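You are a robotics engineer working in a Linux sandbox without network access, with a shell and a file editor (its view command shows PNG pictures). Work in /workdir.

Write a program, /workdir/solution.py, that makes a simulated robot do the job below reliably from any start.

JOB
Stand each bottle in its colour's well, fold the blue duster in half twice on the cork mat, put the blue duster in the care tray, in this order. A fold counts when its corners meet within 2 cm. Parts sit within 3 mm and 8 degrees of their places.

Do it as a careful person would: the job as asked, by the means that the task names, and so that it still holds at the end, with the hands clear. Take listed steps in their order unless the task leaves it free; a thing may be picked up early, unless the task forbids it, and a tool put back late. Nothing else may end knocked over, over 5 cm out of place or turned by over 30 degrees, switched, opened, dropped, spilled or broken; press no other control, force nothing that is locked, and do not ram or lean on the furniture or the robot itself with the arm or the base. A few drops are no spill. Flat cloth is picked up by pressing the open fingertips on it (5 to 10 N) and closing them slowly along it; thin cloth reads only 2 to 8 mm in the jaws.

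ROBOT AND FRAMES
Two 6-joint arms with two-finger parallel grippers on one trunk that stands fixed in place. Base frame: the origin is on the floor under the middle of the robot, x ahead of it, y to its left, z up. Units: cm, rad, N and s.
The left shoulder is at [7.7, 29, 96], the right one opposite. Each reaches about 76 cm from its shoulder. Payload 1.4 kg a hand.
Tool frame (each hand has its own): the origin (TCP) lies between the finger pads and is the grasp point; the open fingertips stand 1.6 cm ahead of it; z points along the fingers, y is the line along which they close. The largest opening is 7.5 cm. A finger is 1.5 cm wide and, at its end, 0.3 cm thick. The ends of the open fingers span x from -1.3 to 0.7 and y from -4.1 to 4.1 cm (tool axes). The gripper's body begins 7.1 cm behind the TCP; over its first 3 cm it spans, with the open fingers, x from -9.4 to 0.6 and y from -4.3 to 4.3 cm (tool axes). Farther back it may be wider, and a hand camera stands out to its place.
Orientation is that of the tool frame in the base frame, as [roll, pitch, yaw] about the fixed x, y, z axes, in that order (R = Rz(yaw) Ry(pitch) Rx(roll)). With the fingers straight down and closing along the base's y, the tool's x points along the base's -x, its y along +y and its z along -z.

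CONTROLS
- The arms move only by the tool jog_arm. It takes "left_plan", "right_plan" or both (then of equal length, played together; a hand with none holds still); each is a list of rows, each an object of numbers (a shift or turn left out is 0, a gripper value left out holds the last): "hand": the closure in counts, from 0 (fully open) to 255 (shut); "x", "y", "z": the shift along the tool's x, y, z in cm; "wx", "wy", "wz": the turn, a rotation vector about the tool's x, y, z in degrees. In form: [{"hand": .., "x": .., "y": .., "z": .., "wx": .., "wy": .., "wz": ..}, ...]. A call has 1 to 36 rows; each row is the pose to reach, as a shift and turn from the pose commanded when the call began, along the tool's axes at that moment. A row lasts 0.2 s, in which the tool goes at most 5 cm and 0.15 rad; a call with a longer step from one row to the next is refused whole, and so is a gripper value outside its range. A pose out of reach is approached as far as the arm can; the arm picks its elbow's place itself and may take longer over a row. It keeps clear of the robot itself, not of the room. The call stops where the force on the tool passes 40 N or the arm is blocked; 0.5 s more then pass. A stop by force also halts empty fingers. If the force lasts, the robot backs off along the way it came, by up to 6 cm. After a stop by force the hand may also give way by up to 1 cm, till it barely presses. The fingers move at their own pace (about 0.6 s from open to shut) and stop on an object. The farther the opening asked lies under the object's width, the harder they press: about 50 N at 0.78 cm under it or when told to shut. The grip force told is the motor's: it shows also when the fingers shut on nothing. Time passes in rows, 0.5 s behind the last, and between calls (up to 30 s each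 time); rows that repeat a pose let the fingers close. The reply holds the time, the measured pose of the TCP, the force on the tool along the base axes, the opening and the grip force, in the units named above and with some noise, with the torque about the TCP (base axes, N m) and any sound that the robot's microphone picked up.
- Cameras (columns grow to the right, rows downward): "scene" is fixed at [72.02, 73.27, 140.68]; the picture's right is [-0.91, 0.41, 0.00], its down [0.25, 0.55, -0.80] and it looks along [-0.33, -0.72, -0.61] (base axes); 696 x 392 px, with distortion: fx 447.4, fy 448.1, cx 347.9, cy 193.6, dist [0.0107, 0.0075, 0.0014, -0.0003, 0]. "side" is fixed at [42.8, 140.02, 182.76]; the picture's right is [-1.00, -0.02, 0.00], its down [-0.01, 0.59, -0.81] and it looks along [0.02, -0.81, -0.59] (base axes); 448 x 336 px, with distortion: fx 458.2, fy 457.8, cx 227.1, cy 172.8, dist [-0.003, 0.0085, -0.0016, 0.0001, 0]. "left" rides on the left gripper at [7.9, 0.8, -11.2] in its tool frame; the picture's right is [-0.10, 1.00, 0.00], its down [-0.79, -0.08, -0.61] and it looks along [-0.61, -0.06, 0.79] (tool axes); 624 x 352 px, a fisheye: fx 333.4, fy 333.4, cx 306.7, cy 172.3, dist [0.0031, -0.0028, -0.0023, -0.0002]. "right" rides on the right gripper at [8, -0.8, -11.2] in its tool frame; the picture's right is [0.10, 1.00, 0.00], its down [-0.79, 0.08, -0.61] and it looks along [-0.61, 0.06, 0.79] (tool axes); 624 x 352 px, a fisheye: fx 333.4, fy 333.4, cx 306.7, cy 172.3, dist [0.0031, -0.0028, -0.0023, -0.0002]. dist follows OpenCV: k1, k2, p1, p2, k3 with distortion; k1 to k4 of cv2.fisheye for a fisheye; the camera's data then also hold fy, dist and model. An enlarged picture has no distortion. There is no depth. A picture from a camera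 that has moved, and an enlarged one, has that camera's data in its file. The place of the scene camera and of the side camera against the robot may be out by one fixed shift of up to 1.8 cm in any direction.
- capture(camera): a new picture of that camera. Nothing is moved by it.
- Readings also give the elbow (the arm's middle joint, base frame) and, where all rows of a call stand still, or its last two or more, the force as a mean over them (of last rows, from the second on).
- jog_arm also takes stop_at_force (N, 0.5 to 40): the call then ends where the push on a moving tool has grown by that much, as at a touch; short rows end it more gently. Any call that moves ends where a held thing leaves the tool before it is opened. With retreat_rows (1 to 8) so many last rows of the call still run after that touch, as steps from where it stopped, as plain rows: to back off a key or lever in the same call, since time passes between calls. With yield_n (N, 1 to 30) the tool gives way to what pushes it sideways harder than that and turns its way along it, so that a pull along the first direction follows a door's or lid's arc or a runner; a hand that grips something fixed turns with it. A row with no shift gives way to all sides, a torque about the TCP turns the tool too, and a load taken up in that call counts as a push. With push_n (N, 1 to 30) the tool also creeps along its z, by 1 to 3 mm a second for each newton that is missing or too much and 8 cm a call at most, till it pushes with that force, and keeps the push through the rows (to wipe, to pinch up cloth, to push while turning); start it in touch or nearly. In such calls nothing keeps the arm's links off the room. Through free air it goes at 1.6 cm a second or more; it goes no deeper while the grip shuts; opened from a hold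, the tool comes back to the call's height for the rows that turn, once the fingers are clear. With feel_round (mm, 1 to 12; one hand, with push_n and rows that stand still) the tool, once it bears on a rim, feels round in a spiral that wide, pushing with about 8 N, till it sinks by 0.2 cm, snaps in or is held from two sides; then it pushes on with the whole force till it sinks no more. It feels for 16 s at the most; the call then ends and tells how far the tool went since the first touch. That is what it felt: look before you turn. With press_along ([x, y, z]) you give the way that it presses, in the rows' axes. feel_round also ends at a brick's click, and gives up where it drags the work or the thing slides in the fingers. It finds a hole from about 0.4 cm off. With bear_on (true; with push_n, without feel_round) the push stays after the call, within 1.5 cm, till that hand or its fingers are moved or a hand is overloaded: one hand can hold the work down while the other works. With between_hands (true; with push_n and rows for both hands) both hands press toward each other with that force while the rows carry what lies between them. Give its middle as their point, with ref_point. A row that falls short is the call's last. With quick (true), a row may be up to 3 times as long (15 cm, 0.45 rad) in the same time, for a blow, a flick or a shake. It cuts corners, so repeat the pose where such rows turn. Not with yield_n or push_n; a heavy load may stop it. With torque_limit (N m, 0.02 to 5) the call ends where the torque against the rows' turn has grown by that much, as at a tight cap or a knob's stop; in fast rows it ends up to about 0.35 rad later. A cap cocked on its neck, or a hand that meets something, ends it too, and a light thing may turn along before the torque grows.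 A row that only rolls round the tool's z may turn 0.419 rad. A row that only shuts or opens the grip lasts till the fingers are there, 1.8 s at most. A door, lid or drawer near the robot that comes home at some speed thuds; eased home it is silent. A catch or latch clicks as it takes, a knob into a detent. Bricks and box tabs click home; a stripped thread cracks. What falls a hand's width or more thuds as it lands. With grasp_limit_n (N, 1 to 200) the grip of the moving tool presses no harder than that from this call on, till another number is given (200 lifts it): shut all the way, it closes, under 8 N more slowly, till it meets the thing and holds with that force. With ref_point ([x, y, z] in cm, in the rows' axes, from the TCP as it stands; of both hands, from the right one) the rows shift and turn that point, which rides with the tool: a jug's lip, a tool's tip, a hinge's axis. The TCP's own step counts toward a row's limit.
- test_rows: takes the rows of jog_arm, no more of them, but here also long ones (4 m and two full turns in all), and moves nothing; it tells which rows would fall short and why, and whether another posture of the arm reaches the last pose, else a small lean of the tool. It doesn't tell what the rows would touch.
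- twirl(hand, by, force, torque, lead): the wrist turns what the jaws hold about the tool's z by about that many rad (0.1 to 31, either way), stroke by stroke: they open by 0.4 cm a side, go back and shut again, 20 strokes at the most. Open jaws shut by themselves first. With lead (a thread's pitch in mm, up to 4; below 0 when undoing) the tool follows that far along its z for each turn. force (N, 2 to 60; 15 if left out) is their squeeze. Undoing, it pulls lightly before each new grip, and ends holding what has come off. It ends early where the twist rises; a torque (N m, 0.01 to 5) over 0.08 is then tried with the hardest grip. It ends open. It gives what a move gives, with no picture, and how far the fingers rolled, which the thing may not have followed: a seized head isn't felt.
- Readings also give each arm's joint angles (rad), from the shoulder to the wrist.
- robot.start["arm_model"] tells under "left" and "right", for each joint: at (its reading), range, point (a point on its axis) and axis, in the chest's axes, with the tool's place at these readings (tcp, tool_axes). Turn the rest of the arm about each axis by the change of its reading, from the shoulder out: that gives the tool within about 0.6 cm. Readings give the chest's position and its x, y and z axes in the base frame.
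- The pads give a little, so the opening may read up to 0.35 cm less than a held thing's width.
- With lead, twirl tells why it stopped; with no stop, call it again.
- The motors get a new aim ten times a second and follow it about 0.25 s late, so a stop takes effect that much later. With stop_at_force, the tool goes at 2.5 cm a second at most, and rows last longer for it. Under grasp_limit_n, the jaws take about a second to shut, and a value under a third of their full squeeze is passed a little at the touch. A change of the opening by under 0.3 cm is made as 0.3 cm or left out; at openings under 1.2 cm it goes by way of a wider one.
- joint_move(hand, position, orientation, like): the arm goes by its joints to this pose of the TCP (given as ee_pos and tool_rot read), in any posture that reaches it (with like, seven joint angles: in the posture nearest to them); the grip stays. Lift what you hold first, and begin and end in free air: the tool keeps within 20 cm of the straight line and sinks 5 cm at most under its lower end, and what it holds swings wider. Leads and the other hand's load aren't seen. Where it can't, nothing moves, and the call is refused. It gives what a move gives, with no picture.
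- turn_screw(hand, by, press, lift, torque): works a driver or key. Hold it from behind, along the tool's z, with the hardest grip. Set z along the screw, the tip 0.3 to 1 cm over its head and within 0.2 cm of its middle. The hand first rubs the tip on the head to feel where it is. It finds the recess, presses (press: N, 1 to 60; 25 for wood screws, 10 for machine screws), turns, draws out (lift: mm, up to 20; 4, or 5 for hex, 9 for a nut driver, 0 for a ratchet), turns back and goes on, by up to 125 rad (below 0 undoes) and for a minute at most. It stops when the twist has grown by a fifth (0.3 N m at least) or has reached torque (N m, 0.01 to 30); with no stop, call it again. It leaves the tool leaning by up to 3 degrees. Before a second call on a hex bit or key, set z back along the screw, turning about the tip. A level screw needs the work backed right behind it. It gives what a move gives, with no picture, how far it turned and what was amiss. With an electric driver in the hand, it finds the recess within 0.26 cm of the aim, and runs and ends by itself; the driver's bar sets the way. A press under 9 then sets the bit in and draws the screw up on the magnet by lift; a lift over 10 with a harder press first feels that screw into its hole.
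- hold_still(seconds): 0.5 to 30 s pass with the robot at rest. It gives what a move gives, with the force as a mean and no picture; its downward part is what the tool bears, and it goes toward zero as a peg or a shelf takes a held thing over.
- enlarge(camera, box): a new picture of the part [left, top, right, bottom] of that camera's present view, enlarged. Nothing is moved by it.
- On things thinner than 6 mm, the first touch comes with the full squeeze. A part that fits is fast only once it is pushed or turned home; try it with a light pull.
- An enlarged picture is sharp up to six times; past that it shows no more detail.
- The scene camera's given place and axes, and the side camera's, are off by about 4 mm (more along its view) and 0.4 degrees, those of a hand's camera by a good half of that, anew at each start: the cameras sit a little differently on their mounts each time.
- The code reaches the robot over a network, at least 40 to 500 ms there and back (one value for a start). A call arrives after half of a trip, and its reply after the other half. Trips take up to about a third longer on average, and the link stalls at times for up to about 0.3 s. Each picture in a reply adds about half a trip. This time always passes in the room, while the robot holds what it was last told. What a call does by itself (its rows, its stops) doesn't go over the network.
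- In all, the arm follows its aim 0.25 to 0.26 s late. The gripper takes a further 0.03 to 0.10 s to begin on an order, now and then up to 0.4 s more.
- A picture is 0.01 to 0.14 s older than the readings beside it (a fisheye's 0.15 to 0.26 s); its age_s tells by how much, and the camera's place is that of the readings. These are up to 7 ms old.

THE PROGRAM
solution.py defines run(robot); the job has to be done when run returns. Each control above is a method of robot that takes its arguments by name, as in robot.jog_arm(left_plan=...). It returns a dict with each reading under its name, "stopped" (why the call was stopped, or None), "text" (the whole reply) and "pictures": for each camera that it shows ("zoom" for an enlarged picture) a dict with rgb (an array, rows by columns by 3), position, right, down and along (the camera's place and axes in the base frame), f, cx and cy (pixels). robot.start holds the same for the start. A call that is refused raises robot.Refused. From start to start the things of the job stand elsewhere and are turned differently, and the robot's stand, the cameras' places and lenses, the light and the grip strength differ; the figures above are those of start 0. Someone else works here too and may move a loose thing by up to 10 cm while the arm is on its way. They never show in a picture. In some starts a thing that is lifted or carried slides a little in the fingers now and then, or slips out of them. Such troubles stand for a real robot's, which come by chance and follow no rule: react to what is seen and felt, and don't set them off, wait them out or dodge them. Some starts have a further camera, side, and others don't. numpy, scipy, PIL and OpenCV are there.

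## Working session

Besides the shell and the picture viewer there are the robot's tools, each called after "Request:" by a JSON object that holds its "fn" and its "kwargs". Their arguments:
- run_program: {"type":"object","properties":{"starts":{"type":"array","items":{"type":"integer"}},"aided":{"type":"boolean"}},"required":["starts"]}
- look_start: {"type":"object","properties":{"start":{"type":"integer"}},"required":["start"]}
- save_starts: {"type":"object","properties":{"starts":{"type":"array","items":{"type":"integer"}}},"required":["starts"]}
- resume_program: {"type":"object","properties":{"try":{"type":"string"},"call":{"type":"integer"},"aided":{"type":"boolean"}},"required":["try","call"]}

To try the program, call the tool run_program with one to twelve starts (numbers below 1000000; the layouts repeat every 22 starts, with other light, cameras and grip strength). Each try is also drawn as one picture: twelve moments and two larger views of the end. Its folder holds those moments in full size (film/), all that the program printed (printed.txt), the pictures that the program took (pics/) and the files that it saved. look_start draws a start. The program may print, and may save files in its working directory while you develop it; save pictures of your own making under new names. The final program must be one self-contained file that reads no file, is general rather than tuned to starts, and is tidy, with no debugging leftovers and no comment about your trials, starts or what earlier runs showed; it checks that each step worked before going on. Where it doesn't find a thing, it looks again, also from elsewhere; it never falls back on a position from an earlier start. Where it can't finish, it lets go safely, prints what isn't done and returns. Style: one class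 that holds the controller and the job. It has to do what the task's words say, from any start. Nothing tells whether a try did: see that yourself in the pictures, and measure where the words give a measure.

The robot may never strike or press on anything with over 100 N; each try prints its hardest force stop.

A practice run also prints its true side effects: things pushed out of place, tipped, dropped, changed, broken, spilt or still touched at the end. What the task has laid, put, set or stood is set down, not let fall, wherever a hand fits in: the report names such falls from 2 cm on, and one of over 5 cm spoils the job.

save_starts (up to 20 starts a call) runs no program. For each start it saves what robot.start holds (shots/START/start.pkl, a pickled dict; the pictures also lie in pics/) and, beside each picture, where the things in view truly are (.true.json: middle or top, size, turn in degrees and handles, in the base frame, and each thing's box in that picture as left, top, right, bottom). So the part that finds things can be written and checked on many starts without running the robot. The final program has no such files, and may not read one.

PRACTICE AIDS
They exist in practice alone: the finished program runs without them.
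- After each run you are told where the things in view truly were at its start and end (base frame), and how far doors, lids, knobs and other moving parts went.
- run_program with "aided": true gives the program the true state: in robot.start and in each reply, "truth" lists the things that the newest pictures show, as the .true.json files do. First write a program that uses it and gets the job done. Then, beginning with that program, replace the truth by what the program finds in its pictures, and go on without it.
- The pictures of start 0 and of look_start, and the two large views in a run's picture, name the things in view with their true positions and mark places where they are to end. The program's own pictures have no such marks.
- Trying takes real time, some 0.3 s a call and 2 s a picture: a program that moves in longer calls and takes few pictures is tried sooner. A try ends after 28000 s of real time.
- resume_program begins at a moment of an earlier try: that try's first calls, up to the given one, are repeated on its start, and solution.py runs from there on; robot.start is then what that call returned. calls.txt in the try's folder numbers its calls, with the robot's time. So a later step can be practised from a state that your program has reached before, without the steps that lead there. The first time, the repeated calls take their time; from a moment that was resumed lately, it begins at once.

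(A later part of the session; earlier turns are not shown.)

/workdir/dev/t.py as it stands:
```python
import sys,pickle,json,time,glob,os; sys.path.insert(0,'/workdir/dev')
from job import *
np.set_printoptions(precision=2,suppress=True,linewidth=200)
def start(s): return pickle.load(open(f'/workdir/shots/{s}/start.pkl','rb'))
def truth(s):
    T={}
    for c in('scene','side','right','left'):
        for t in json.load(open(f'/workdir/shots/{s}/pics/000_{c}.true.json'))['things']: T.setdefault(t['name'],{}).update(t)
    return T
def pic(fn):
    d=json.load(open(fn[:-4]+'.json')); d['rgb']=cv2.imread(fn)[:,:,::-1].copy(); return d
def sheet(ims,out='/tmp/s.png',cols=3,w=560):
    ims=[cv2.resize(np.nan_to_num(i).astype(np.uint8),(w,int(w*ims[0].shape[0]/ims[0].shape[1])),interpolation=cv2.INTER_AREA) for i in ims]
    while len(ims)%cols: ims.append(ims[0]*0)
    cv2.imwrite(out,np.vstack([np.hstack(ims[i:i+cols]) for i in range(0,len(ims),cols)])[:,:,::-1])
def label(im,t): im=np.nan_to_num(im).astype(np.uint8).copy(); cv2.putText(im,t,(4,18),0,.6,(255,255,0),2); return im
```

```bash
cd /workdir; cat src/40_bottles.py
```

```text
    # ------------------------------------------------------------ bottles and wells

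    def search_well(self, colour, views, centre, half, step):
        """The best match of a coloured ring at the tray's height, and how much of it shows."""
        grid = at_height(plane_grid(centre, half + 4, step), self.bench + TRAY_HEIGHT)
        radius = norm(plane_grid(np.zeros(2), 4, step))
        ring = (radius > RING_RADII[0]) & (radius < RING_RADII[1])
        around = ~ring & (radius > 1.2) & (radius < 3.6)
        template = (ring / ring.sum() - around / around.sum()).astype(np.float32)
        scores = [cv2.filter2D(shows_colour(sample(view.rgb, project(view, grid)), colour)
                               .astype(np.float32), -1, template) for view in views]
        best = np.argmax(sum(np.maximum(score, 0) for score in scores))
        return grid.reshape(-1, 3)[best], max(score.flat[best] for score in scores)

    def search_bottle(self, colour, views, centre, half, foot_z):
        """The foot of the best match of an upright bottle, and the match's score (up to 1)."""
        feet = at_height(plane_grid(centre, half, 0.3), foot_z)
        scores = []
        for view in views:
            has = shows_colour(view.rgb, colour).astype(np.float32)
            toward = at_height(unit(view.position[:2] - feet[..., :2]), 0) * BOTTLE_RADIUS
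            side = np.cross(UP, toward)

            def share(*offsets):
                return np.nan_to_num(np.mean([sample(has, project(view, feet + offset))
                                              for offset in offsets], 0))

            label = share(*(0.75 * toward + 0.65 * k * side + z * UP
                            for k in (-1, 1) for z in (3.0, 5.0, 6.9)))
            cap = share(*(0.35 * k * side + z * UP for k in (-1, 1) for z in (9.3, 10.6)))
            blank = share(toward + 1.5 * UP, toward + 8.0 * UP, 1.4 * side + 4 * UP,
                          -1.4 * side + 4 * UP, side + 10.5 * UP, -side + 10.5 * UP)
            scores.append(np.maximum(0.7 * label + 0.3 * cap - blank, 0))
        total = cv2.GaussianBlur(sum(scores), (0, 0), 1)
        return feet.reshape(-1, 3)[total.argmax()], max(s.flat[total.argmax()] for s in scores)

    def find_well(self, colour, views):
        """Look for a well's ring and note its place. Tells whether it was seen."""
        place, score = self.search_well(colour, views, self.mat - [0, 20, 0], 45, 0.25)
        if score > 0.25:
            self.wells[colour] = self.search_well(colour, views, place, 0.5, 0.05)[0]
        return score > 0.25

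    def find_bottle(self, colour, views):
        """Look for a standing bottle and note its place. Tells whether it was seen."""
        z = self.bench + TRAY_FLOOR * (colour in self.seated)
        foot, score = self.search_bottle(colour, views, self.mat - [0, 20, 0], 42, z)
        if score > 0.45:
            self.bottles[colour] = fit_rims(colour, views, bottle_rim, foot, UP, [0.6, 0.6, 0.2, 1e-3])[0]
        return score > 0.45

    def find_kit(self, views, held=None):
        """Find the bottles, the wells and from these the tray. Tells whether all were seen."""
        for colour in COLOURS:
            if colour != held and not self.find_bottle(colour, views):
                return False
            if colour in self.seated:
                self.wells[colour] = at_height(self.bottles[colour], self.bench + TRAY_HEIGHT)
            elif not self.find_well(colour, views):
                return False
        rings = np.array(list(self.wells.values()))[:, :2]
        middle = rings.mean(0)
        away = across(np.linalg.svd(rings - middle)[2][0])
        away *= np.sign(away @ middle)
        self.tray = SimpleNamespace(middle=middle - WELLS_FROM_TRAY_MIDDLE * away,
                                    bed=middle - WELLS_FROM_TRAY_BED * away, yaw=bearing(away))
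        return norm(rings - middle).max() < 9

    def seek_kit(self):
        """Look for bottles and tray, from more and more places till all are found."""
        if self.find_kit([self.look(name) for name in self.fixed] + [self.views["right"]]):
            return
        for heading in (0.3, -0.1, 0.7):
            self.travel({"right": self.lookout("right", heading)}, FULL_OPENING)
            if self.find_kit([self.look(name) for name in (*self.fixed, "right")]):
                return
        raise Unfinished("a bottle or its well was not found")

    def room(self, pose, opening, colour):
        """Least gap between the right hand and all but one bottle, less for want of reach."""
        gap = self.clearance(*self.body("right", pose, opening), ignore=colour)
        return min(gap, 1.5) + 20 * min(self.margin("right", pose) - 0.12, 0)

    def best_hold(self, colour, foot, tilt):
        """The roomiest pose of this lean round a bottle standing at `foot`, and its merit."""
        point, options = foot + BOTTLE_GRASP_HEIGHT * UP, []
        for aside in (0, 0.2, -0.2, 0.4, -0.4, 0.65, -0.65, 1.0, -1.0):
            axes = tool_axes(self.outward("right", point) + aside, tilt)
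            places = point, point + CARRY_HEIGHT * UP, point - STAND_OFF * axes[:, 2]
            room = min(self.room((place, axes), BOTTLE_OPENING, colour) for place in places)
            options.append((room - 0.5 * abs(aside), (point, axes)))
        return max(options, key=lambda option: option[0])

    def plan_bottle(self, colour):
        """The best lean to take a bottle and to stand it in its well, and its merit."""
        feet = self.bottles[colour], at_height(self.wells[colour], self.bench + TRAY_FLOOR)
        return max((min(self.best_hold(colour, foot, tilt)[0] for foot in feet)
                    - 0.4 * abs(tilt - 0.45), tilt) for tilt in np.arange(0.05, 1.1, 0.1))

    def take_bottle(self, colour, tilt):
        """Come up to a bottle, look again, and grip it. Tells whether it is held."""
        point, axes = self.best_hold(colour, self.bottles[colour], tilt)[1]
        self.travel({"right": (point - STAND_OFF * axes[:, 2], axes)}, BOTTLE_OPENING)
        expected, view = self.bottles[colour], self.look("right")
        if not self.find_bottle(colour, [view]) or norm(self.bottles[colour] - expected) > 1.5:
            return False
        point = at_height(self.bottles[colour], self.bench + BOTTLE_GRASP_HEIGHT)
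        if self.move({"right": [(point, axes)]}, speed=2.5) is None:
            self.settle({"right": (point, axes)}, 0.25)
            self.set_fingers(["right"], 0, grasp_limit_n=BOTTLE_GRIP)
            if self.holds_bottle():
                del self.bottles[colour]
                return True
        self.let_go_of_bottle()
        return False

    def holds_bottle(self):
        return abs(self.opening("right") - 2 * BOTTLE_RADIUS) < 0.6

    def let_go_of_bottle(self):
        self.set_fingers(["right"], BOTTLE_OPENING - 0.5)
        self.shift("right", -STAND_OFF * self.pose("right")[1][:, 2])

    def carry_bottle(self, goal):
        """Take the held bottle to a pose, low over the bench and round what stands in the way."""
        start = self.pose("right")
        spin = turn_vector(start[1].T @ goal[1])
        vias = at_height(plane_grid((start[0] + goal[0]) / 2, 12, 4), goal[0][2]).reshape(-1, 3)
        ways = [[via] for via in sorted(vias, key=lambda p: norm(p - start[0]) + norm(p - goal[0]))]
        ways.append([place + BOTTLE_HEIGHT * UP for place in (start[0], goal[0])])
        for way in ways:
            places = np.array([start[0], *way, goal[0]])
            parts = np.r_[0, np.cumsum(norm(np.diff(places, axis=0)))] + 1e-6
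            path = [(np.array([np.interp(part, parts, values) for values in places.T]),
                     start[1] @ turn(spin * part / parts[-1]))
                    for part in np.linspace(0, parts[-1], int(parts[-1] / 2.5) + 2)[1:]]
            if all(self.clearance(pose[0][None] - 2 * UP, BOTTLE_RADIUS) > 1.2
                   and self.room(pose, 2 * BOTTLE_RADIUS, None) > 0.3 for pose in path[1:-1]):
                break
        return self.move({"right": path})

    def sight_held_bottle(self, colour, grip):
        """From one picture: the held bottle's foot and axis in tool axes, and the well below."""
        view = self.look("right")
        position, axes = self.pose("right")
        foot, axis, share = fit_rims(colour, [view], bottle_rim, position + axes @ grip[0],
                                     axes @ grip[1], [0.5, 0.5, 0.7, 0.06])
        girth = at_height(direction(np.arange(0, 2 * np.pi, 0.4)).T, 0) * (BOTTLE_RADIUS + 0.12)
        blank_out(view, np.r_[foot + girth, foot + CAP_SPAN[0] * axis + girth])
        ring = self.search_well(colour, [view], self.wells[colour], 2.0, 0.1)[0]
        ring, _, ring_share = fit_rims(colour, [view], ring_rim, ring, UP, [0.6, 0.6, 0.4, 1e-3])
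        self.note("held", (foot - position) @ axes, axis, share, "ring", ring, ring - self.wells[colour], ring_share)
        return ((foot - position) @ axes, axis @ axes), ring if ring_share > 0.15 else None

    def lower_bottle(self, grip, ring):
        """Lower the held bottle into the ring, and up again if it meets the rim. Tells if it's in."""
        axes = self.pose("right")[1]
        lean = np.cross(axes @ grip[1], UP)
        axes = turn(unit(lean) * max(norm(lean) - 0.025, 0)) @ axes

        def step_to(height):
            self.move({"right": [(ring + height * UP - axes @ grip[0], axes)]}, speed=0.7)
            position, turned = self.pose("right")
            self.note("step", height, position + turned @ grip[0] - ring)
            return position + turned @ grip[0] - ring

        off = step_to(1.4)
        for _ in range(6):
            if norm(off[:2]) < 0.15 and off[2] < 0.8 or norm(off[:2]) > 1:
                break
            off = step_to(max(min(off[2] - 0.4, 0.7), min(off[2], 0.3)))
        depth = TRAY_HEIGHT - TRAY_FLOOR
        if norm(off[:2]) < 0.5 and any(step_to(-1.0)[2] < -0.55 for _ in range(2)):
            if any(step_to(-depth - 0.1)[2] < 0.6 - depth for _ in range(2)):
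                return True
        self.shift("right", (1.8 - off[2] + depth) * UP)
        return False

    def bring_bottle(self, colour, tilt):
        """Carry the held bottle to the tray, look whether that is still there, then go on to hold
        it over its well. Tells whether it is still held."""
        for short in (12, 12, 0):
            floor = at_height(self.wells[colour], self.bench + TRAY_FLOOR)
            point, axes = self.best_hold(colour, floor, tilt)[1]
            point = point + at_height(-short * direction(self.tray.yaw), CARRY_HEIGHT)
            if norm(point - self.pose("right")[0]) > 3:
                self.carry_bottle((point, axes))
                if not self.holds_bottle():
                    return False
                if short:
                    self.find_kit([self.look(name) for name in self.fixed], colour)
        return True

    def seat_bottle(self, colour, tilt):
        """Carry the held bottle to its well, put it in and let go."""
        up = self.pose("right")[1][2]
        grip = -BOTTLE_GRASP_HEIGHT * up, up
        self.shift("right", CARRY_HEIGHT * UP, speed=2.5)
        for _ in range(5):
            if not self.holds_bottle() or not self.bring_bottle(colour, tilt):
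                return
            grip, ring = self.sight_held_bottle(colour, grip)
            if ring is not None and self.lower_bottle(grip, ring):
                break
        else:
            raise Unfinished(f"the {colour} bottle does not go into its well")
        floor = at_height(self.wells[colour], self.bench + TRAY_FLOOR)
        self.let_go_of_bottle()
        foot, axis, share = fit_rims(colour, [self.look("right")], bottle_rim, floor, UP,
                                     [0.5, 0.5, 0.7, 0.01])
        self.note("seated", foot - floor, axis, share)
        if share > 0.3 and norm(foot - floor) < 1.2:
            self.seated.add(colour)

    def stand_bottles(self):
        for _ in range(9):
            self.seek_kit()
            plans = {colour: self.plan_bottle(colour) for colour in COLOURS if colour not in self.seated}
            if not plans:
                return
            colour = max(plans, key=lambda c: plans[c][0] - 0.02 * self.bottles[c][0])
            self.note("plans", plans)
            if self.take_bottle(colour, plans[colour][1]):
                self.seat_bottle(colour, plans[colour][1])
        raise Unfinished("a bottle could not be stood in its well")
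```

```bash
cd /workdir; cat src/50_duster.py src/60_fold.py
```

```text
    # ------------------------------------------------------------ seeing the duster

    def duster_votes(self, view, grid):
        """For cells on the mat's plane: 1 where a view shows the duster, -1 where it shows none."""
        rgb = np.nan_to_num(sample(view.rgb, project(view, at_height(grid, self.mat[2] + 0.1))))
        warm, light = warmth(rgb), rgb.sum(-1)
        inside = MAT_SIDE / 2 - abs((grid - self.mat[:2]) @ turn(UP * self.mat_yaw)[:2, :2]).max(-1)
        bare = np.where(inside > 0.3, warm > 0.06, (warm > -0.07) & (light > 220) & (light < 560))
        return (warm < -0.08).astype(np.float32) - bare

    def look_at_duster(self, hands=("left",)):
        """Map the duster from the fixed cameras and these hands' cameras."""
        grid = plane_grid(self.mat, 34, MAP_STEP)
        around = at_height(rectangle(self.mat, self.mat_yaw, MAT_SIDE + 8), self.mat[2])
        views = [self.look_closer(name, around) for name in self.fixed]
        views += [self.look(hand) for hand in hands]
        votes = np.array([self.duster_votes(view, grid) for view in views])
        mask = ndimage.binary_opening((votes.max(0) > 0) & (votes.min(0) >= 0), iterations=2)
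        parts, count = ndimage.label(mask)
        if count == 0:
            return None
        mask = ndimage.binary_fill_holes(parts == 1 + np.bincount(parts[mask])[1:].argmax())
        return make_map(grid, mask, ~votes.any(0), views)

    def overlook(self, hand, point):
        """A pose from which a hand's camera sees the place past its own fingers."""
        place = point[:2] - 19 * direction(self.outward(hand, point))
        if hand == "right":
            place[1] = min(place[1], -8)
        return self.reachable(hand, at_height(place, self.mat[2] + 29), 0.2)

    def survey_duster(self):
        """Stand back and map the duster; look from elsewhere too where a part is hidden."""
        for attempt, hands in enumerate((("left",), ("left",), HANDS)):
            self.travel({hand: self.overlook(hand, self.duster_place) if hand in hands
                         else self.lookout(hand, 0.1) for hand in HANDS}, FULL_OPENING)
            duster = self.look_at_duster(hands)
            if duster is not None:
                self.duster_place = duster.middle
                if duster.hidden < 3 or attempt == 2:
                    return duster
        raise Unfinished("the duster was not found")

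    def shift_seen(self, hand, duster, point):
        """How far a hand's camera sees the duster's outline near a point off the map's, or None
        if it isn't there any more."""
        reach, half = 6, 25
        votes = self.duster_votes(self.look(hand), plane_grid(point, half * MAP_STEP, MAP_STEP))
        mapped = duster.depth_at(plane_grid(point, (half + reach) * MAP_STEP, MAP_STEP)) > 0
        match = cv2.matchTemplate(2 * mapped.astype(np.float32) - 1, votes, cv2.TM_CCORR)
        match /= abs(votes).sum() + 1
        shifts = -plane_grid(np.zeros(2), reach * MAP_STEP, MAP_STEP)
        best = (match - 0.01 * norm(shifts) ** 2).argmax()
        self.note("seen", hand, shifts.reshape(-1, 2)[best], match.flat[best], match[reach, reach])
        there = mapped[reach:-reach, reach:-reach]
        if match.flat[best] > 0.9:
            return shifts.reshape(-1, 2)[best]
        return np.zeros(2) if (votes[there] < 0).mean() < 0.2 else None

    # ------------------------------------------------------------ handling the duster

    def tip(self, hand):
        position, axes = self.pose(hand)
        return position + axes @ FINGERTIP

    def heading(self, hand):
        return bearing(-across(self.pose(hand)[1][:2, 1]))

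    def tip_pose(self, hand, point, heading, toward=None):
        """The steepest pose within reach that has the fingertips at a point and about this
        heading. It leans `toward` a bearing, or else away from the shoulder."""
        outward = self.outward(hand, point)
        aside = wrap(heading - outward)
        steepest = min(0.9 + 0.08 * (point[2] - self.mat[2]), 1.6)
        options = sorted(itertools.product(np.linspace(0, 1, 7), np.arange(self.leans[hand], steepest, 0.07)),
                         key=lambda option: 1.5 * option[0] * abs(aside) + option[1])
        best = -np.inf, None
        for part, lean in options:
            facing = outward + aside * (1 - part)
            way = outward if toward is None else facing + toward - heading
            axes = tool_axes(way, lean, way - facing)
            pose = point - axes @ FINGERTIP, axes
            margin = self.margin(hand, pose)
            if margin > 0.1:
                return pose
            best = max(best, (margin, pose), key=lambda option: option[0])
        return best[1]

    def pinch_pose(self, hand, spot, height):
        outward = self.outward(hand, spot.place)
        toward = outward + wrap(bearing(spot.inward) + np.pi / 2 - outward, np.pi)
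        heading = toward if spot.heading is None else spot.heading
        return self.tip_pose(hand, at_height(spot.place, self.mat[2] + height), heading, toward)

    def can_pinch(self, spots):
        """How well the hands reach their spots and keep apart; below 0 they don't."""
        poses = {hand: self.pinch_pose(hand, spot, 0.5) for hand, spot in spots.items()}
        merits = [min(10 * self.margin(hand, pose) - 0.3, 0.7) + 0.3 * -pose[1][2, 2]
                  for hand, pose in poses.items()]
        bodies = [self.body(hand, pose, 4) for hand, pose in poses.items()]
        merits += [self.clearance(centres[10:], radii[10:]) + 1 for centres, radii in bodies]
        if len(bodies) == 2:
            (left, left_radii), (right, right_radii) = bodies
            merits.append(((norm(left[:, None] - right) - left_radii[:, None] - right_radii).min() - 2) / 4)
        return min(merits)

    def bear_and_slide(self, hand, first, last, inward, force):
        """Bear on the mat while the opening goes from `first` to `last` and the hand follows
        `inward` by as much as each finger does, so that the outer one does the sliding."""
        axes = self.pose(hand)[1]
        down, inward = axes.T @ -UP, axes.T @ at_height(inward, 0)
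        gap = self.tip(hand)[2] - self.mat[2] + 0.8
        rows = [make_row(down * gap * part, opening=first) for part in (0.4, 0.7, 1, 1, 1)]
        for opening in np.linspace(first, last, int(abs(last - first) / self.pinch_step) + 1)[1:]:
            rows.append(make_row(gap * down + inward * (first - opening) / 2, opening=opening))
        return self.jog({hand: rows}, push_n=force, press_along=down.tolist(), grasp_limit_n=200)

    pinch_step = 0.55
    leans = dict.fromkeys(HANDS, 0.0)

    def press(self, hand, spot):
        """Pinch up a ridge of cloth, and note which finger is the outer one."""
        closing = unit(self.pose(hand)[1][:2, 1])
        self.slides[hand] = spot.slide * np.sign(closing @ spot.inward)
        if self.bear_and_slide(hand, spot.width, 0, self.slides[hand] * closing, spot.force):
            self.bear_and_slide(hand, self.opening(hand), 0, self.slides[hand] * closing, spot.force)

    def pinch(self, spots, duster):
        """Pinch the duster at a spot for each hand. Tells whether all hold it."""
        widths = {hand: spot.width for hand, spot in spots.items()}
        self.travel({hand: self.pinch_pose(hand, spot, 7) for hand, spot in spots.items()},
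                    max(widths.values()))
        for hand, spot in spots.items():
            shift = self.shift_seen(hand, duster, spot.place)
            if shift is None:
                return False
            spot.place = spot.place + shift
        for height in (2.0, 0.9):
            self.move({hand: [self.pinch_pose(hand, spot, height)] for hand, spot in spots.items()},
                      speed=2.5)
        for hand, spot in spots.items():
            self.note("tip off", hand, self.tip(hand) - at_height(spot.place, self.mat[2]))
            self.press(hand, spot)
        self.set_fingers(spots, 0)
        self.move({hand: [(self.pose(hand)[0] + 4.5 * UP, self.pose(hand)[1])] for hand in spots},
                  speed=2)
        self.note("lifted", *[self.opening(hand) for hand in spots])
        if all(self.holds_duster(hand) for hand in spots):
            return True
        self.put_down(spots)
        return False

    def holds_duster(self, hand):
        return 0.06 < self.opening(hand) < 2.5

    def lead(self, ways, headings, speed=3.5, **options):
        """Lead fingertips in step along straight lines through points."""
        paths = {hand: [] for hand in ways}
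        last = {hand: self.tip(hand) for hand in ways}
        for points in zip(*ways.values()):
            count = int(max(norm(p - last[h]) for h, p in zip(ways, points)) / (2 * speed)) + 1
            for hand, point in zip(ways, points):
                paths[hand] += [self.tip_pose(hand, p, headings[hand])
                                for p in np.linspace(last[hand], point, count + 1)[1:]]
                last[hand] = point
        return self.move(paths, speed=speed, **options)

    def put_down(self, hands, smooth=False):
        """Set down what the hands hold where they are, open them and lift them clear.

        To `smooth` it, they bear on it as they open, and so wipe out the ridges they pinched."""
        headings = {hand: self.heading(hand) for hand in hands}
        if max(self.tip(hand)[2] for hand in hands) > self.mat[2] + 1.8:
            self.lead({h: [at_height(self.tip(h), self.mat[2] + 0.8)] for h in hands}, headings)
        for hand in hands if smooth else ():
            self.bear_and_slide(hand, 0, 4.5, self.slides[hand] * unit(self.pose(hand)[1][:2, 1]), 3)
        self.set_fingers(hands, 4.5)
        self.lead({hand: [self.tip(hand) + 7 * UP] for hand in hands}, headings)

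    def work_place(self):
        """The middle of the part of the mat where both hands reach the open duster best."""
        play = (MAT_SIDE - DUSTER_SIDE) / 2 - 1.5
        return np.clip([47.0, 0.0], self.mat[:2] - play, self.mat[:2] + play)

    def trail(self):
        """With one hand: hang the duster up, then draw it out over the mat toward the left."""
        hand = next(hand for hand in HANDS if self.holds_duster(hand))
        length, headings = 1.4 * DUSTER_SIDE, {hand: self.heading(hand)}
        end = np.array([self.work_place()[0] - 4, self.mat[1] + 17, self.mat[2]])
        top = end + [0, -length, length]
        self.lead({hand: [(self.tip(hand) + top) / 2 + 10 * UP, top]}, headings)
        self.state = self.robot.hold_still(seconds=0.5)
        self.lead({hand: [top + [0, 9, -7], end + [0, -4, 3], end + 0.8 * UP]}, headings)
        self.put_down([hand])
        return {hand: end[:2]}

    def hang(self):
        """With both hands: lift the duster clear, square it to the robot and pull it taut.

        Returns the hands' headings and the span between them."""
        left, right = self.tip("left"), self.tip("right")
        span, angle = norm(left - right), wrap(bearing(left - right) - np.pi / 2)
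        first = (left + right) / 2
        last = np.array([self.arms["left"].base[0] + 18, self.work_place()[1], self.mat[2] + DUSTER_SIDE + 3])
        headings = {hand: self.heading(hand) - angle for hand in HANDS}
        ways = {hand: [] for hand in HANDS}
        for part in (0.25, 0.5, 0.75, 1):
            middle = first + (last - first) * [part ** 2, part, np.sin(part * np.pi / 2)]
            half = at_height(direction(np.pi / 2 + angle * (1 - part)), 0) * span / 2
            ways["left"].append(middle + half)
            ways["right"].append(middle - half)
        self.lead(ways, headings)
        half = np.array([0, 0.7 * DUSTER_SIDE, 0])
        self.lead({"left": [last + half], "right": [last - half]}, headings, stop_at_force=6)
        return headings, norm(self.tip("left") - self.tip("right"))

    def draw_out(self, headings, span, far, height):
        """Lay the hanging duster out away from the robot, till the fingertips are at x = `far`."""
        ways = {}
        for hand, side in zip(HANDS, (1, -1)):
            top = np.array([self.tip(hand)[0], self.work_place()[1] + side * span / 2, self.tip(hand)[2]])
            end = np.array([far, top[1], self.mat[2] + height])
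            ways[hand] = [top + [8, 0, -5], end + [-5, 0, 2], end]
        self.lead(ways, headings)

    def spread(self):
        """With both hands: hang the duster up and lay it out. Returns where each hand let go."""
        headings, span = self.hang()
        place, base = self.work_place(), self.arms["right"].base
        far = base[0] + (REACH ** 2 - (place[1] - span / 2 - base[1]) ** 2) ** 0.5
        self.draw_out(headings, span - 0.7, min(far, place[0] + DUSTER_SIDE / 2), 0.8)
        places = {hand: self.tip(hand)[:2] for hand in HANDS if self.holds_duster(hand)}
        self.put_down(HANDS, self.smooth)
        return places

    smooth = True

    def best_hands(self, *spots):
        """Which hand should take which spot, or None if they can't."""
        options = [dict(zip(hands, spots)) for hands in itertools.permutations(HANDS, len(spots))]
        if len(spots) == 2:
            options = [o for o in options if unit(o["left"].place - o["right"].place)[1] > -0.45]
        merits = [self.can_pinch(option) for option in options]
        self.note("hands", [list(o) for o in options], merits)
        return options[np.argmax(merits)] if max(merits) > 0 else None

    def open_duster(self):
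        """Take the duster by its likeliest corners and lay it out, again and again till it lies
        open with a whole edge flat. Returns its map and the pinches at that edge's ends."""
        drawn, known = None, []
        for _ in range(self.rounds):
            duster = self.survey_duster()
            for ends in clean_edges(duster) if duster.area > 0.7 * DUSTER_SIDE ** 2 else ():
                spots = self.best_hands(spot_on_edge(duster, *ends), spot_on_edge(duster, *ends[::-1]))
                if spots and (spots["left"].place + spots["right"].place)[0] / 2 < duster.middle[0] - 7:
                    self.planned(duster, spots)
                    return duster, spots
            odds = corner_odds(duster, drawn, known)
            self.note("odds", odds, (duster.outline[duster.tips] - self.mat[:2]).round().tolist())
            spots = next(filter(None, (self.best_hands(*pair) for pair in
                                       itertools.islice(pairs_to_spread(duster, odds), 4))), None)
            if spots is None:
                spots = {"left": spot_at_tip(duster, duster.tips[odds.argmax()])}
                spots["left"].corner = odds.max() > 0.6
            self.planned(duster, spots)
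            if self.pinch(spots, duster):
                places = self.spread() if len(spots) == 2 else self.trail()
                drawn = np.array([1.0, 0.0] if len(spots) == 2 else [0.0, 1.0])
                known = [place for hand, place in places.items() if spots[hand].corner]
        raise Unfinished("the duster could not be laid open")

    rounds = 8

    def planned(self, duster, spots):
        pass

    # ------------------------------------------------------------ folding

    def fold_once(self, duster, spots):
        """Hang the duster by the ends of an edge, lay it out, and bring that edge back onto the
        opposite one. Tells whether it came to that."""
        if not self.pinch(spots, duster):
            return False
        headings, span = self.hang()
        headings, place = dict.fromkeys(HANDS, 0.0), self.work_place()
        near, span = place[0] - DUSTER_SIDE / 2, span - 0.7
        self.draw_out(headings, span, near + DUSTER_SIDE - 3.5, 3)
        self.stage("drawn")
        ends = {hand: np.array([near + 1.2, place[1] + side * span / 2, self.mat[2]])
                for hand, side in zip(HANDS, (1, -1))}
        self.lead({hand: [end + [21, 0, 8], end + [14, 0, 10.5], end + [7, 0, 8], end + [3, 0, 4]]
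                   for hand, end in ends.items()}, headings, speed=2.5)
        duster = self.look_at_duster(HANDS)
        points = duster.outline[duster.tips]
        corners = {}
        for hand, side in zip(HANDS, (1, -1)):
            tip = duster.tips[np.argmax(points @ [-1, side])]
            corner = square_corner(duster, tip)
            self.note("under", hand, duster.outline[tip] - self.mat[:2], None if corner is None else corner - self.mat[:2])
            corners[hand] = duster.outline[tip] if corner is None else corner
        along, middle = unit(corners["left"] - corners["right"]), (corners["left"] + corners["right"]) / 2
        headings = dict.fromkeys(HANDS, bearing(-across(along)))
        for height in (2.2, 0.9):
            self.lead({hand: [at_height(middle + side * along * span / 2 - 1.2 * across(along), self.mat[2] + height)]
                       for hand, side in zip(HANDS, (1, -1))}, headings, speed=1.5)
        self.stage("placed")
        self.put_down(HANDS, smooth=True)
        return True

    def stage(self, name):
        pass
```

```bash
cd /workdir; cat dev/harness.py dev/exp.py dev/build.sh dev/sum.py; cat runs/020_start4/solution.py 2>/dev/null; ls runs/020_start4
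```

```text
import sys,pickle,time,traceback,os; sys.path.insert(0,'/workdir/dev')
from job import *
np.set_printoptions(precision=2,suppress=True,linewidth=200)
def fmt(v):
    if isinstance(v,(float,np.floating)): return f'{v:.2f}'
    if isinstance(v,dict): return '{'+', '.join(f'{k}: {fmt(x)}' for k,x in v.items())+'}'
    if isinstance(v,(tuple,list)): return '('+', '.join(fmt(x) for x in v)+')'
    return str(v)
class Spy:
    def __init__(s,robot,n=0):
        s.r=robot; s.start=robot.start; s.Refused=robot.Refused; s.n=n; s.truth={}; s.f=open('log.txt','w'); s.t=0; s.see(robot.start); s.calls=[('start',{},{k:v for k,v in robot.start.items() if k!='pictures'})]
    def see(s,rep):
        for t in rep.get('truth') or []: s.truth[t['name']]=dict(s.truth.get(t['name'],{}),**t,n=s.n)
    def __getattr__(s,name):
        def call(**k):
            s.n+=1
            rep=getattr(s.r,name)(**k); s.see(rep); s.t=rep.get('t',s.t)
            s.calls.append((name,k,{a:b for a,b in rep.items() if a!='pictures'}))
            if name in('capture','enlarge'): s.f.write(f"  #{s.n} {name} {k['camera']}\n")
            else:
                hs=[h for h in HANDS if h+'_plan' in k or k.get('hand')==h] or HANDS
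                o={a:b for a,b in k.items() if not a.endswith('_plan') and a!='press_along'}
                s.f.write(f"  #{s.n} t{rep.get('t')} {name} n={len(k.get(hs[0]+'_plan',[]))} {o or ''} "+' | '.join(f"{h[0]} {rep[h+'_ee_pos']} F{rep[h+'_contact_force']} w{rep[h+'_gripper_width']}" for h in hs)+(f" STOP {rep['stopped']}" if rep.get('stopped') else '')+''.join(' SHORT '+l[:5]+l[l.find('(row'):][:110] for l in rep['text'].split('\n') if 'out of reach' in l)+''.join(' LEANT '+l[:150] for l in rep['text'].split('\n') if 'leant' in l)+''.join(' SND '+l for l in rep['text'].split('\n') if 'sound' in l.lower() or 'hear' in l.lower())+'\n')
            s.f.flush(); return rep
        return call
class Dev(CareKitJob):
    def note(s,*v):
        s.robot.f.write(' '.join(fmt(x) for x in v)+'\n'); s.robot.f.flush()
    def T(s,name,key='centre'):
        return np.array(s.robot.truth[name][key],float)+s.off
    def get_bearings(s):
        super().get_bearings()
        s.off=s.mat-np.array(s.robot.truth['cork mat']['top']) if 'cork mat' in s.robot.truth else np.zeros(3)
    def corners(s,say=True):
        t=s.robot.truth['blue duster']; k=np.array(t['own_corners'])+s.off
        if say: s.note('TRUE corners',(k-s.mat).round(1).tolist(),'open',t.get('lies_open'),'top',t.get('top_z'),'sides',norm(k-np.roll(k,-1,0)).round(1),'n',t['n'])
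        return k
    def look_at_duster(s,*a,**k):
        m=super().look_at_duster(*a,**k)
        if m is not None and 'blue duster' in s.robot.truth:
            s.note('MAP',s.robot.n,'area',m.area,'hidden',m.hidden); s.dump_map(m,s.corners())
        elif m is not None: s.note('MAP',s.robot.n,'area',m.area,'hidden',m.hidden); s.dump_map(m,None)
        return m
    def dump_map(s,m,k):
        tops=[np.nan_to_num(sample(v.rgb,project(v,at_height(plane_grid(s.mat,34,.1),s.mat[2]+.1)))).clip(0,255).astype(np.uint8) for v in m.views]
        s.last_map=f'map{s.robot.n:03d}.pkl'
        pickle.dump(dict(mask=np.packbits(m.mask),unseen=np.packbits(m.mask),shape=m.mask.shape,mat=s.mat,corners=k,cams=[(v.name,v.position) for v in m.views],tops=[cv2.imencode('.jpg',t,[1,95])[1] for t in tops],truth=s.robot.truth.get('blue duster')),open(f'map{s.robot.n:03d}.pkl','wb'))
    def planned(s,m,spots):
        d=pickle.load(open(s.last_map,'rb')); d['spots']={h:vars(p).copy() for h,p in spots.items()}; pickle.dump(d,open(s.last_map,'wb'))
    def grips(s,tag,hands):
        if 'blue duster' not in s.robot.truth: return
        k=s.corners(False)
        s.note(tag,*[f"{h} w{s.opening(h)} corner{norm(k-s.tip(h)).argmin()} d{norm(k-s.tip(h)).min():.1f}" for h in hands])
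    def pinch(s,spots,m):
        ok=super().pinch(spots,m); s.note('PINCH',ok,*[f'{h} w{s.opening(h)}' for h in spots]); return ok
    def snap(s,name='scene',hands=HANDS,drop=36):
        p=np.array([s.tip(h) for h in hands]); s.look_closer(name,np.r_[p+[0,5,5],p+[0,-5,5],p+[0,5,-drop],p+[0,-5,-drop]])
    def hang(s,*a):
        r=super().hang(*a); s.snap(); s.grips('HUNG span %.1f'%r[1],HANDS); return r
    def stage(s,name):
        s.look_closer('scene',at_height(rectangle(s.mat,0,MAT_SIDE),s.mat[2]))
        s.note('STAGE',name,s.robot.n,*[(s.tip(h)-s.mat).round(1) for h in HANDS])
        if 'blue duster' in s.robot.truth: s.corners()
    def save(s,tag=''):
        d={k:v for k,v in s.__dict__.items() if k!='robot' and not callable(v)}
        d=pickle.loads(pickle.dumps(d))
        for v in list(d['views'].values()): v.rgb=v.rgb.astype(np.float16)
        for l in d['edges_seen'].values():
            for v,e in l:
                if not any(v is w for w in d['views'].values()): v.rgb=None
        d['state']={k:v for k,v in d['state'].items() if k!='pictures'}
        pickle.dump((d,s.robot.n,s.robot.truth),open(f'ck{s.robot.n}{tag}.pkl','wb')); s.note('CHECKPOINT',s.robot.n,tag)
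def restore(cls,fn,robot=None):
    d,n,truth=pickle.load(open(fn,'rb')); j=cls.__new__(cls); j.__dict__.update(d)
    for v in j.views.values(): v.rgb=v.rgb.astype(np.float32)
    if robot is not None: j.robot=Spy(robot,n); j.robot.truth={**truth,**j.robot.truth}; j.state=robot.start if 'left_ee_pos' in robot.start else j.state
    else: j.robot=SimpleNamespace(truth=truth,f=sys.stdout,n=n)
    return j
def guarded(job,f):
    t=time.time()
    try: f(); job.note('END ok',job.robot.t,time.time()-t)
    except Exception: job.note(traceback.format_exc()); print(traceback.format_exc()[-70:])
    pickle.dump(job.robot.calls,open('calls.pkl','wb'))

def resume(cls,robot,table):
    st=int(os.getcwd().split('start')[-1].split('_')[0]); return restore(cls,'/workdir/runs/'+table[st],robot)

def start_no(): return int(os.getcwd().split('start')[-1].split('_')[0])

def pop():
    q=open('/workdir/queue.txt').read().strip().split('\n'); open('/workdir/queue.txt','w').write('\n'.join(q[1:])+'\n'); return eval(q[0])
from t import *
import re
from callpics import fit
rows=[];
for r in sys.argv[1].split(','):
    d=glob.glob(f'/workdir/runs/{r}*')[0]; print('==',d[-11:])
    for l in open(d+'/log.txt'):
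        if re.match('VARIANT|GRIP|HUNG|STAGE|TRUE|EXP',l): print(l.strip()[:170])
        elif 'STOP' in l or 'SHORT' in l: print(l.split()[0],l[max(l.find('STOP'),l.find('SHORT')):][:110].strip())
    fs=[f for f in sorted(glob.glob(d+'/pics/*.png'),key=lambda f:int(os.path.basename(f).split('_')[0])) if not os.path.basename(f).startswith('000')]
    rows.append([(d[-11:-7],f) for f in fs])
sel=None if sys.argv[2]=='all' else [int(k) for k in sys.argv[2].split(',')]; cols=int(sys.argv[3]) if len(sys.argv)>3 else len(sel); w=1600//cols
print([os.path.basename(f) for _,f in rows[0]])
sheet([label(fit(np.clip(pic(r[k][1])['rgb']*1.3,0,255).astype(np.uint8),w,int(w*.62)),r[k][0]) for r in rows for k in (sel or range(len(r)))],cols=cols,w=w)
cd /workdir; cat src/*.py > dev/job.py
import sys,glob,re
for d in sorted(sum([glob.glob(f'/workdir/runs/{p}') for p in sys.argv[1].split(',')],[])):
    print('==',d.split('/')[-1]); line=''
    for l in open(d+'/log.txt'):
        l=l.strip()
        if l.startswith('MAP'): print(line); line='M'+l.split()[1]+' a'+l.split()[3].split('.')[0]
        elif l.startswith('lifted'): line+=' w'+','.join(l.split()[1:])
        elif l.startswith('HUNG'): line+=' '+re.sub(r'(left|right|orner|HUNG |w0\.\d+ )','',l)
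        elif l.startswith('PINCH False'): line+=' FAIL'
        elif 'STOP' in l and line: line+=' stop('+l.split()[0]+' '+l.split('): ')[-1][:14]+')'
    print(line)
import sys; sys.path.insert(0,'/workdir/dev')
from harness import *
def run(robot):
    v=pop(); j=restore(Dev,'/workdir/runs/'+v['ck'],robot); j.note('VARIANT',v)
    def f():
        k=j.corners(False); order=np.argsort(k[:,0]); near=order[:2][np.argsort(-k[order[:2],1])]; far=order[2:][np.argsort(-k[order[2:],1])]
        along=unit(k[near[0],:2]-k[near[1],:2]); e=-across(along); spots={}; anchor={}
        for h,side,i,hd in (('left',1,near[0],v['hd'][0]),('right',-1,near[1],v['hd'][1])):
            n=-side*along; u=unit(v['u'][0]*e+v['u'][1]*n); inner=k[i,:2]+v['a'][0]*e+v['a'][1]*n
            sp=make_spot(inner-u*v['w']/2,u,v['w']); sp.slide=v.get('slide',1); sp.force=v.get('f',7); sp.heading=bearing(e)+np.radians(hd); spots[h]=sp
        j.shift_seen=lambda *a:np.zeros(2); j.holds_duster=lambda h:True
        j.pinch(spots,None); j.grips('GRIP',HANDS)
        for h in HANDS: j.look(h)
        headings,span=j.hang(); place=j.work_place(); x0=place[0]-DUSTER_SIDE/2; span-=0.7
        j.draw_out(headings,span,x0+DUSTER_SIDE-3.5,3); j.stage('drawn')
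        ends={h:np.array([x0+v['a'][0],place[1]+s*span/2,j.mat[2]]) for h,s in zip(HANDS,(1,-1))}
        j.lead({h:[p+[21,0,8],p+[14,0,10.5],p+[7,0,8],p+[3,0,4]] for h,p in ends.items()},headings,speed=2.5)
        j.stage('hover'); k=j.corners(False)
        along=unit(k[far[0],:2]-k[far[1],:2]); e=-across(along); mid=k[far,:2].mean(0)
        headings={h:bearing(e)+np.radians(a) for h,a in zip(HANDS,v['hd'])}
        for z in (2.2,0.9):
            j.lead({h:[at_height(mid+s*along*(span+0.5)/2+v['a'][0]*e,j.mat[2]+z)] for h,s in zip(HANDS,(1,-1))},headings,speed=1.5)
        j.stage('placed')
        j.put_down(HANDS,v.get('smooth',False)); j.survey_duster(); j.save()
    guarded(j,f)
calls.pkl
calls.txt
film
film.png
log.txt
map178.pkl
pics
printed.txt
solution.py
```

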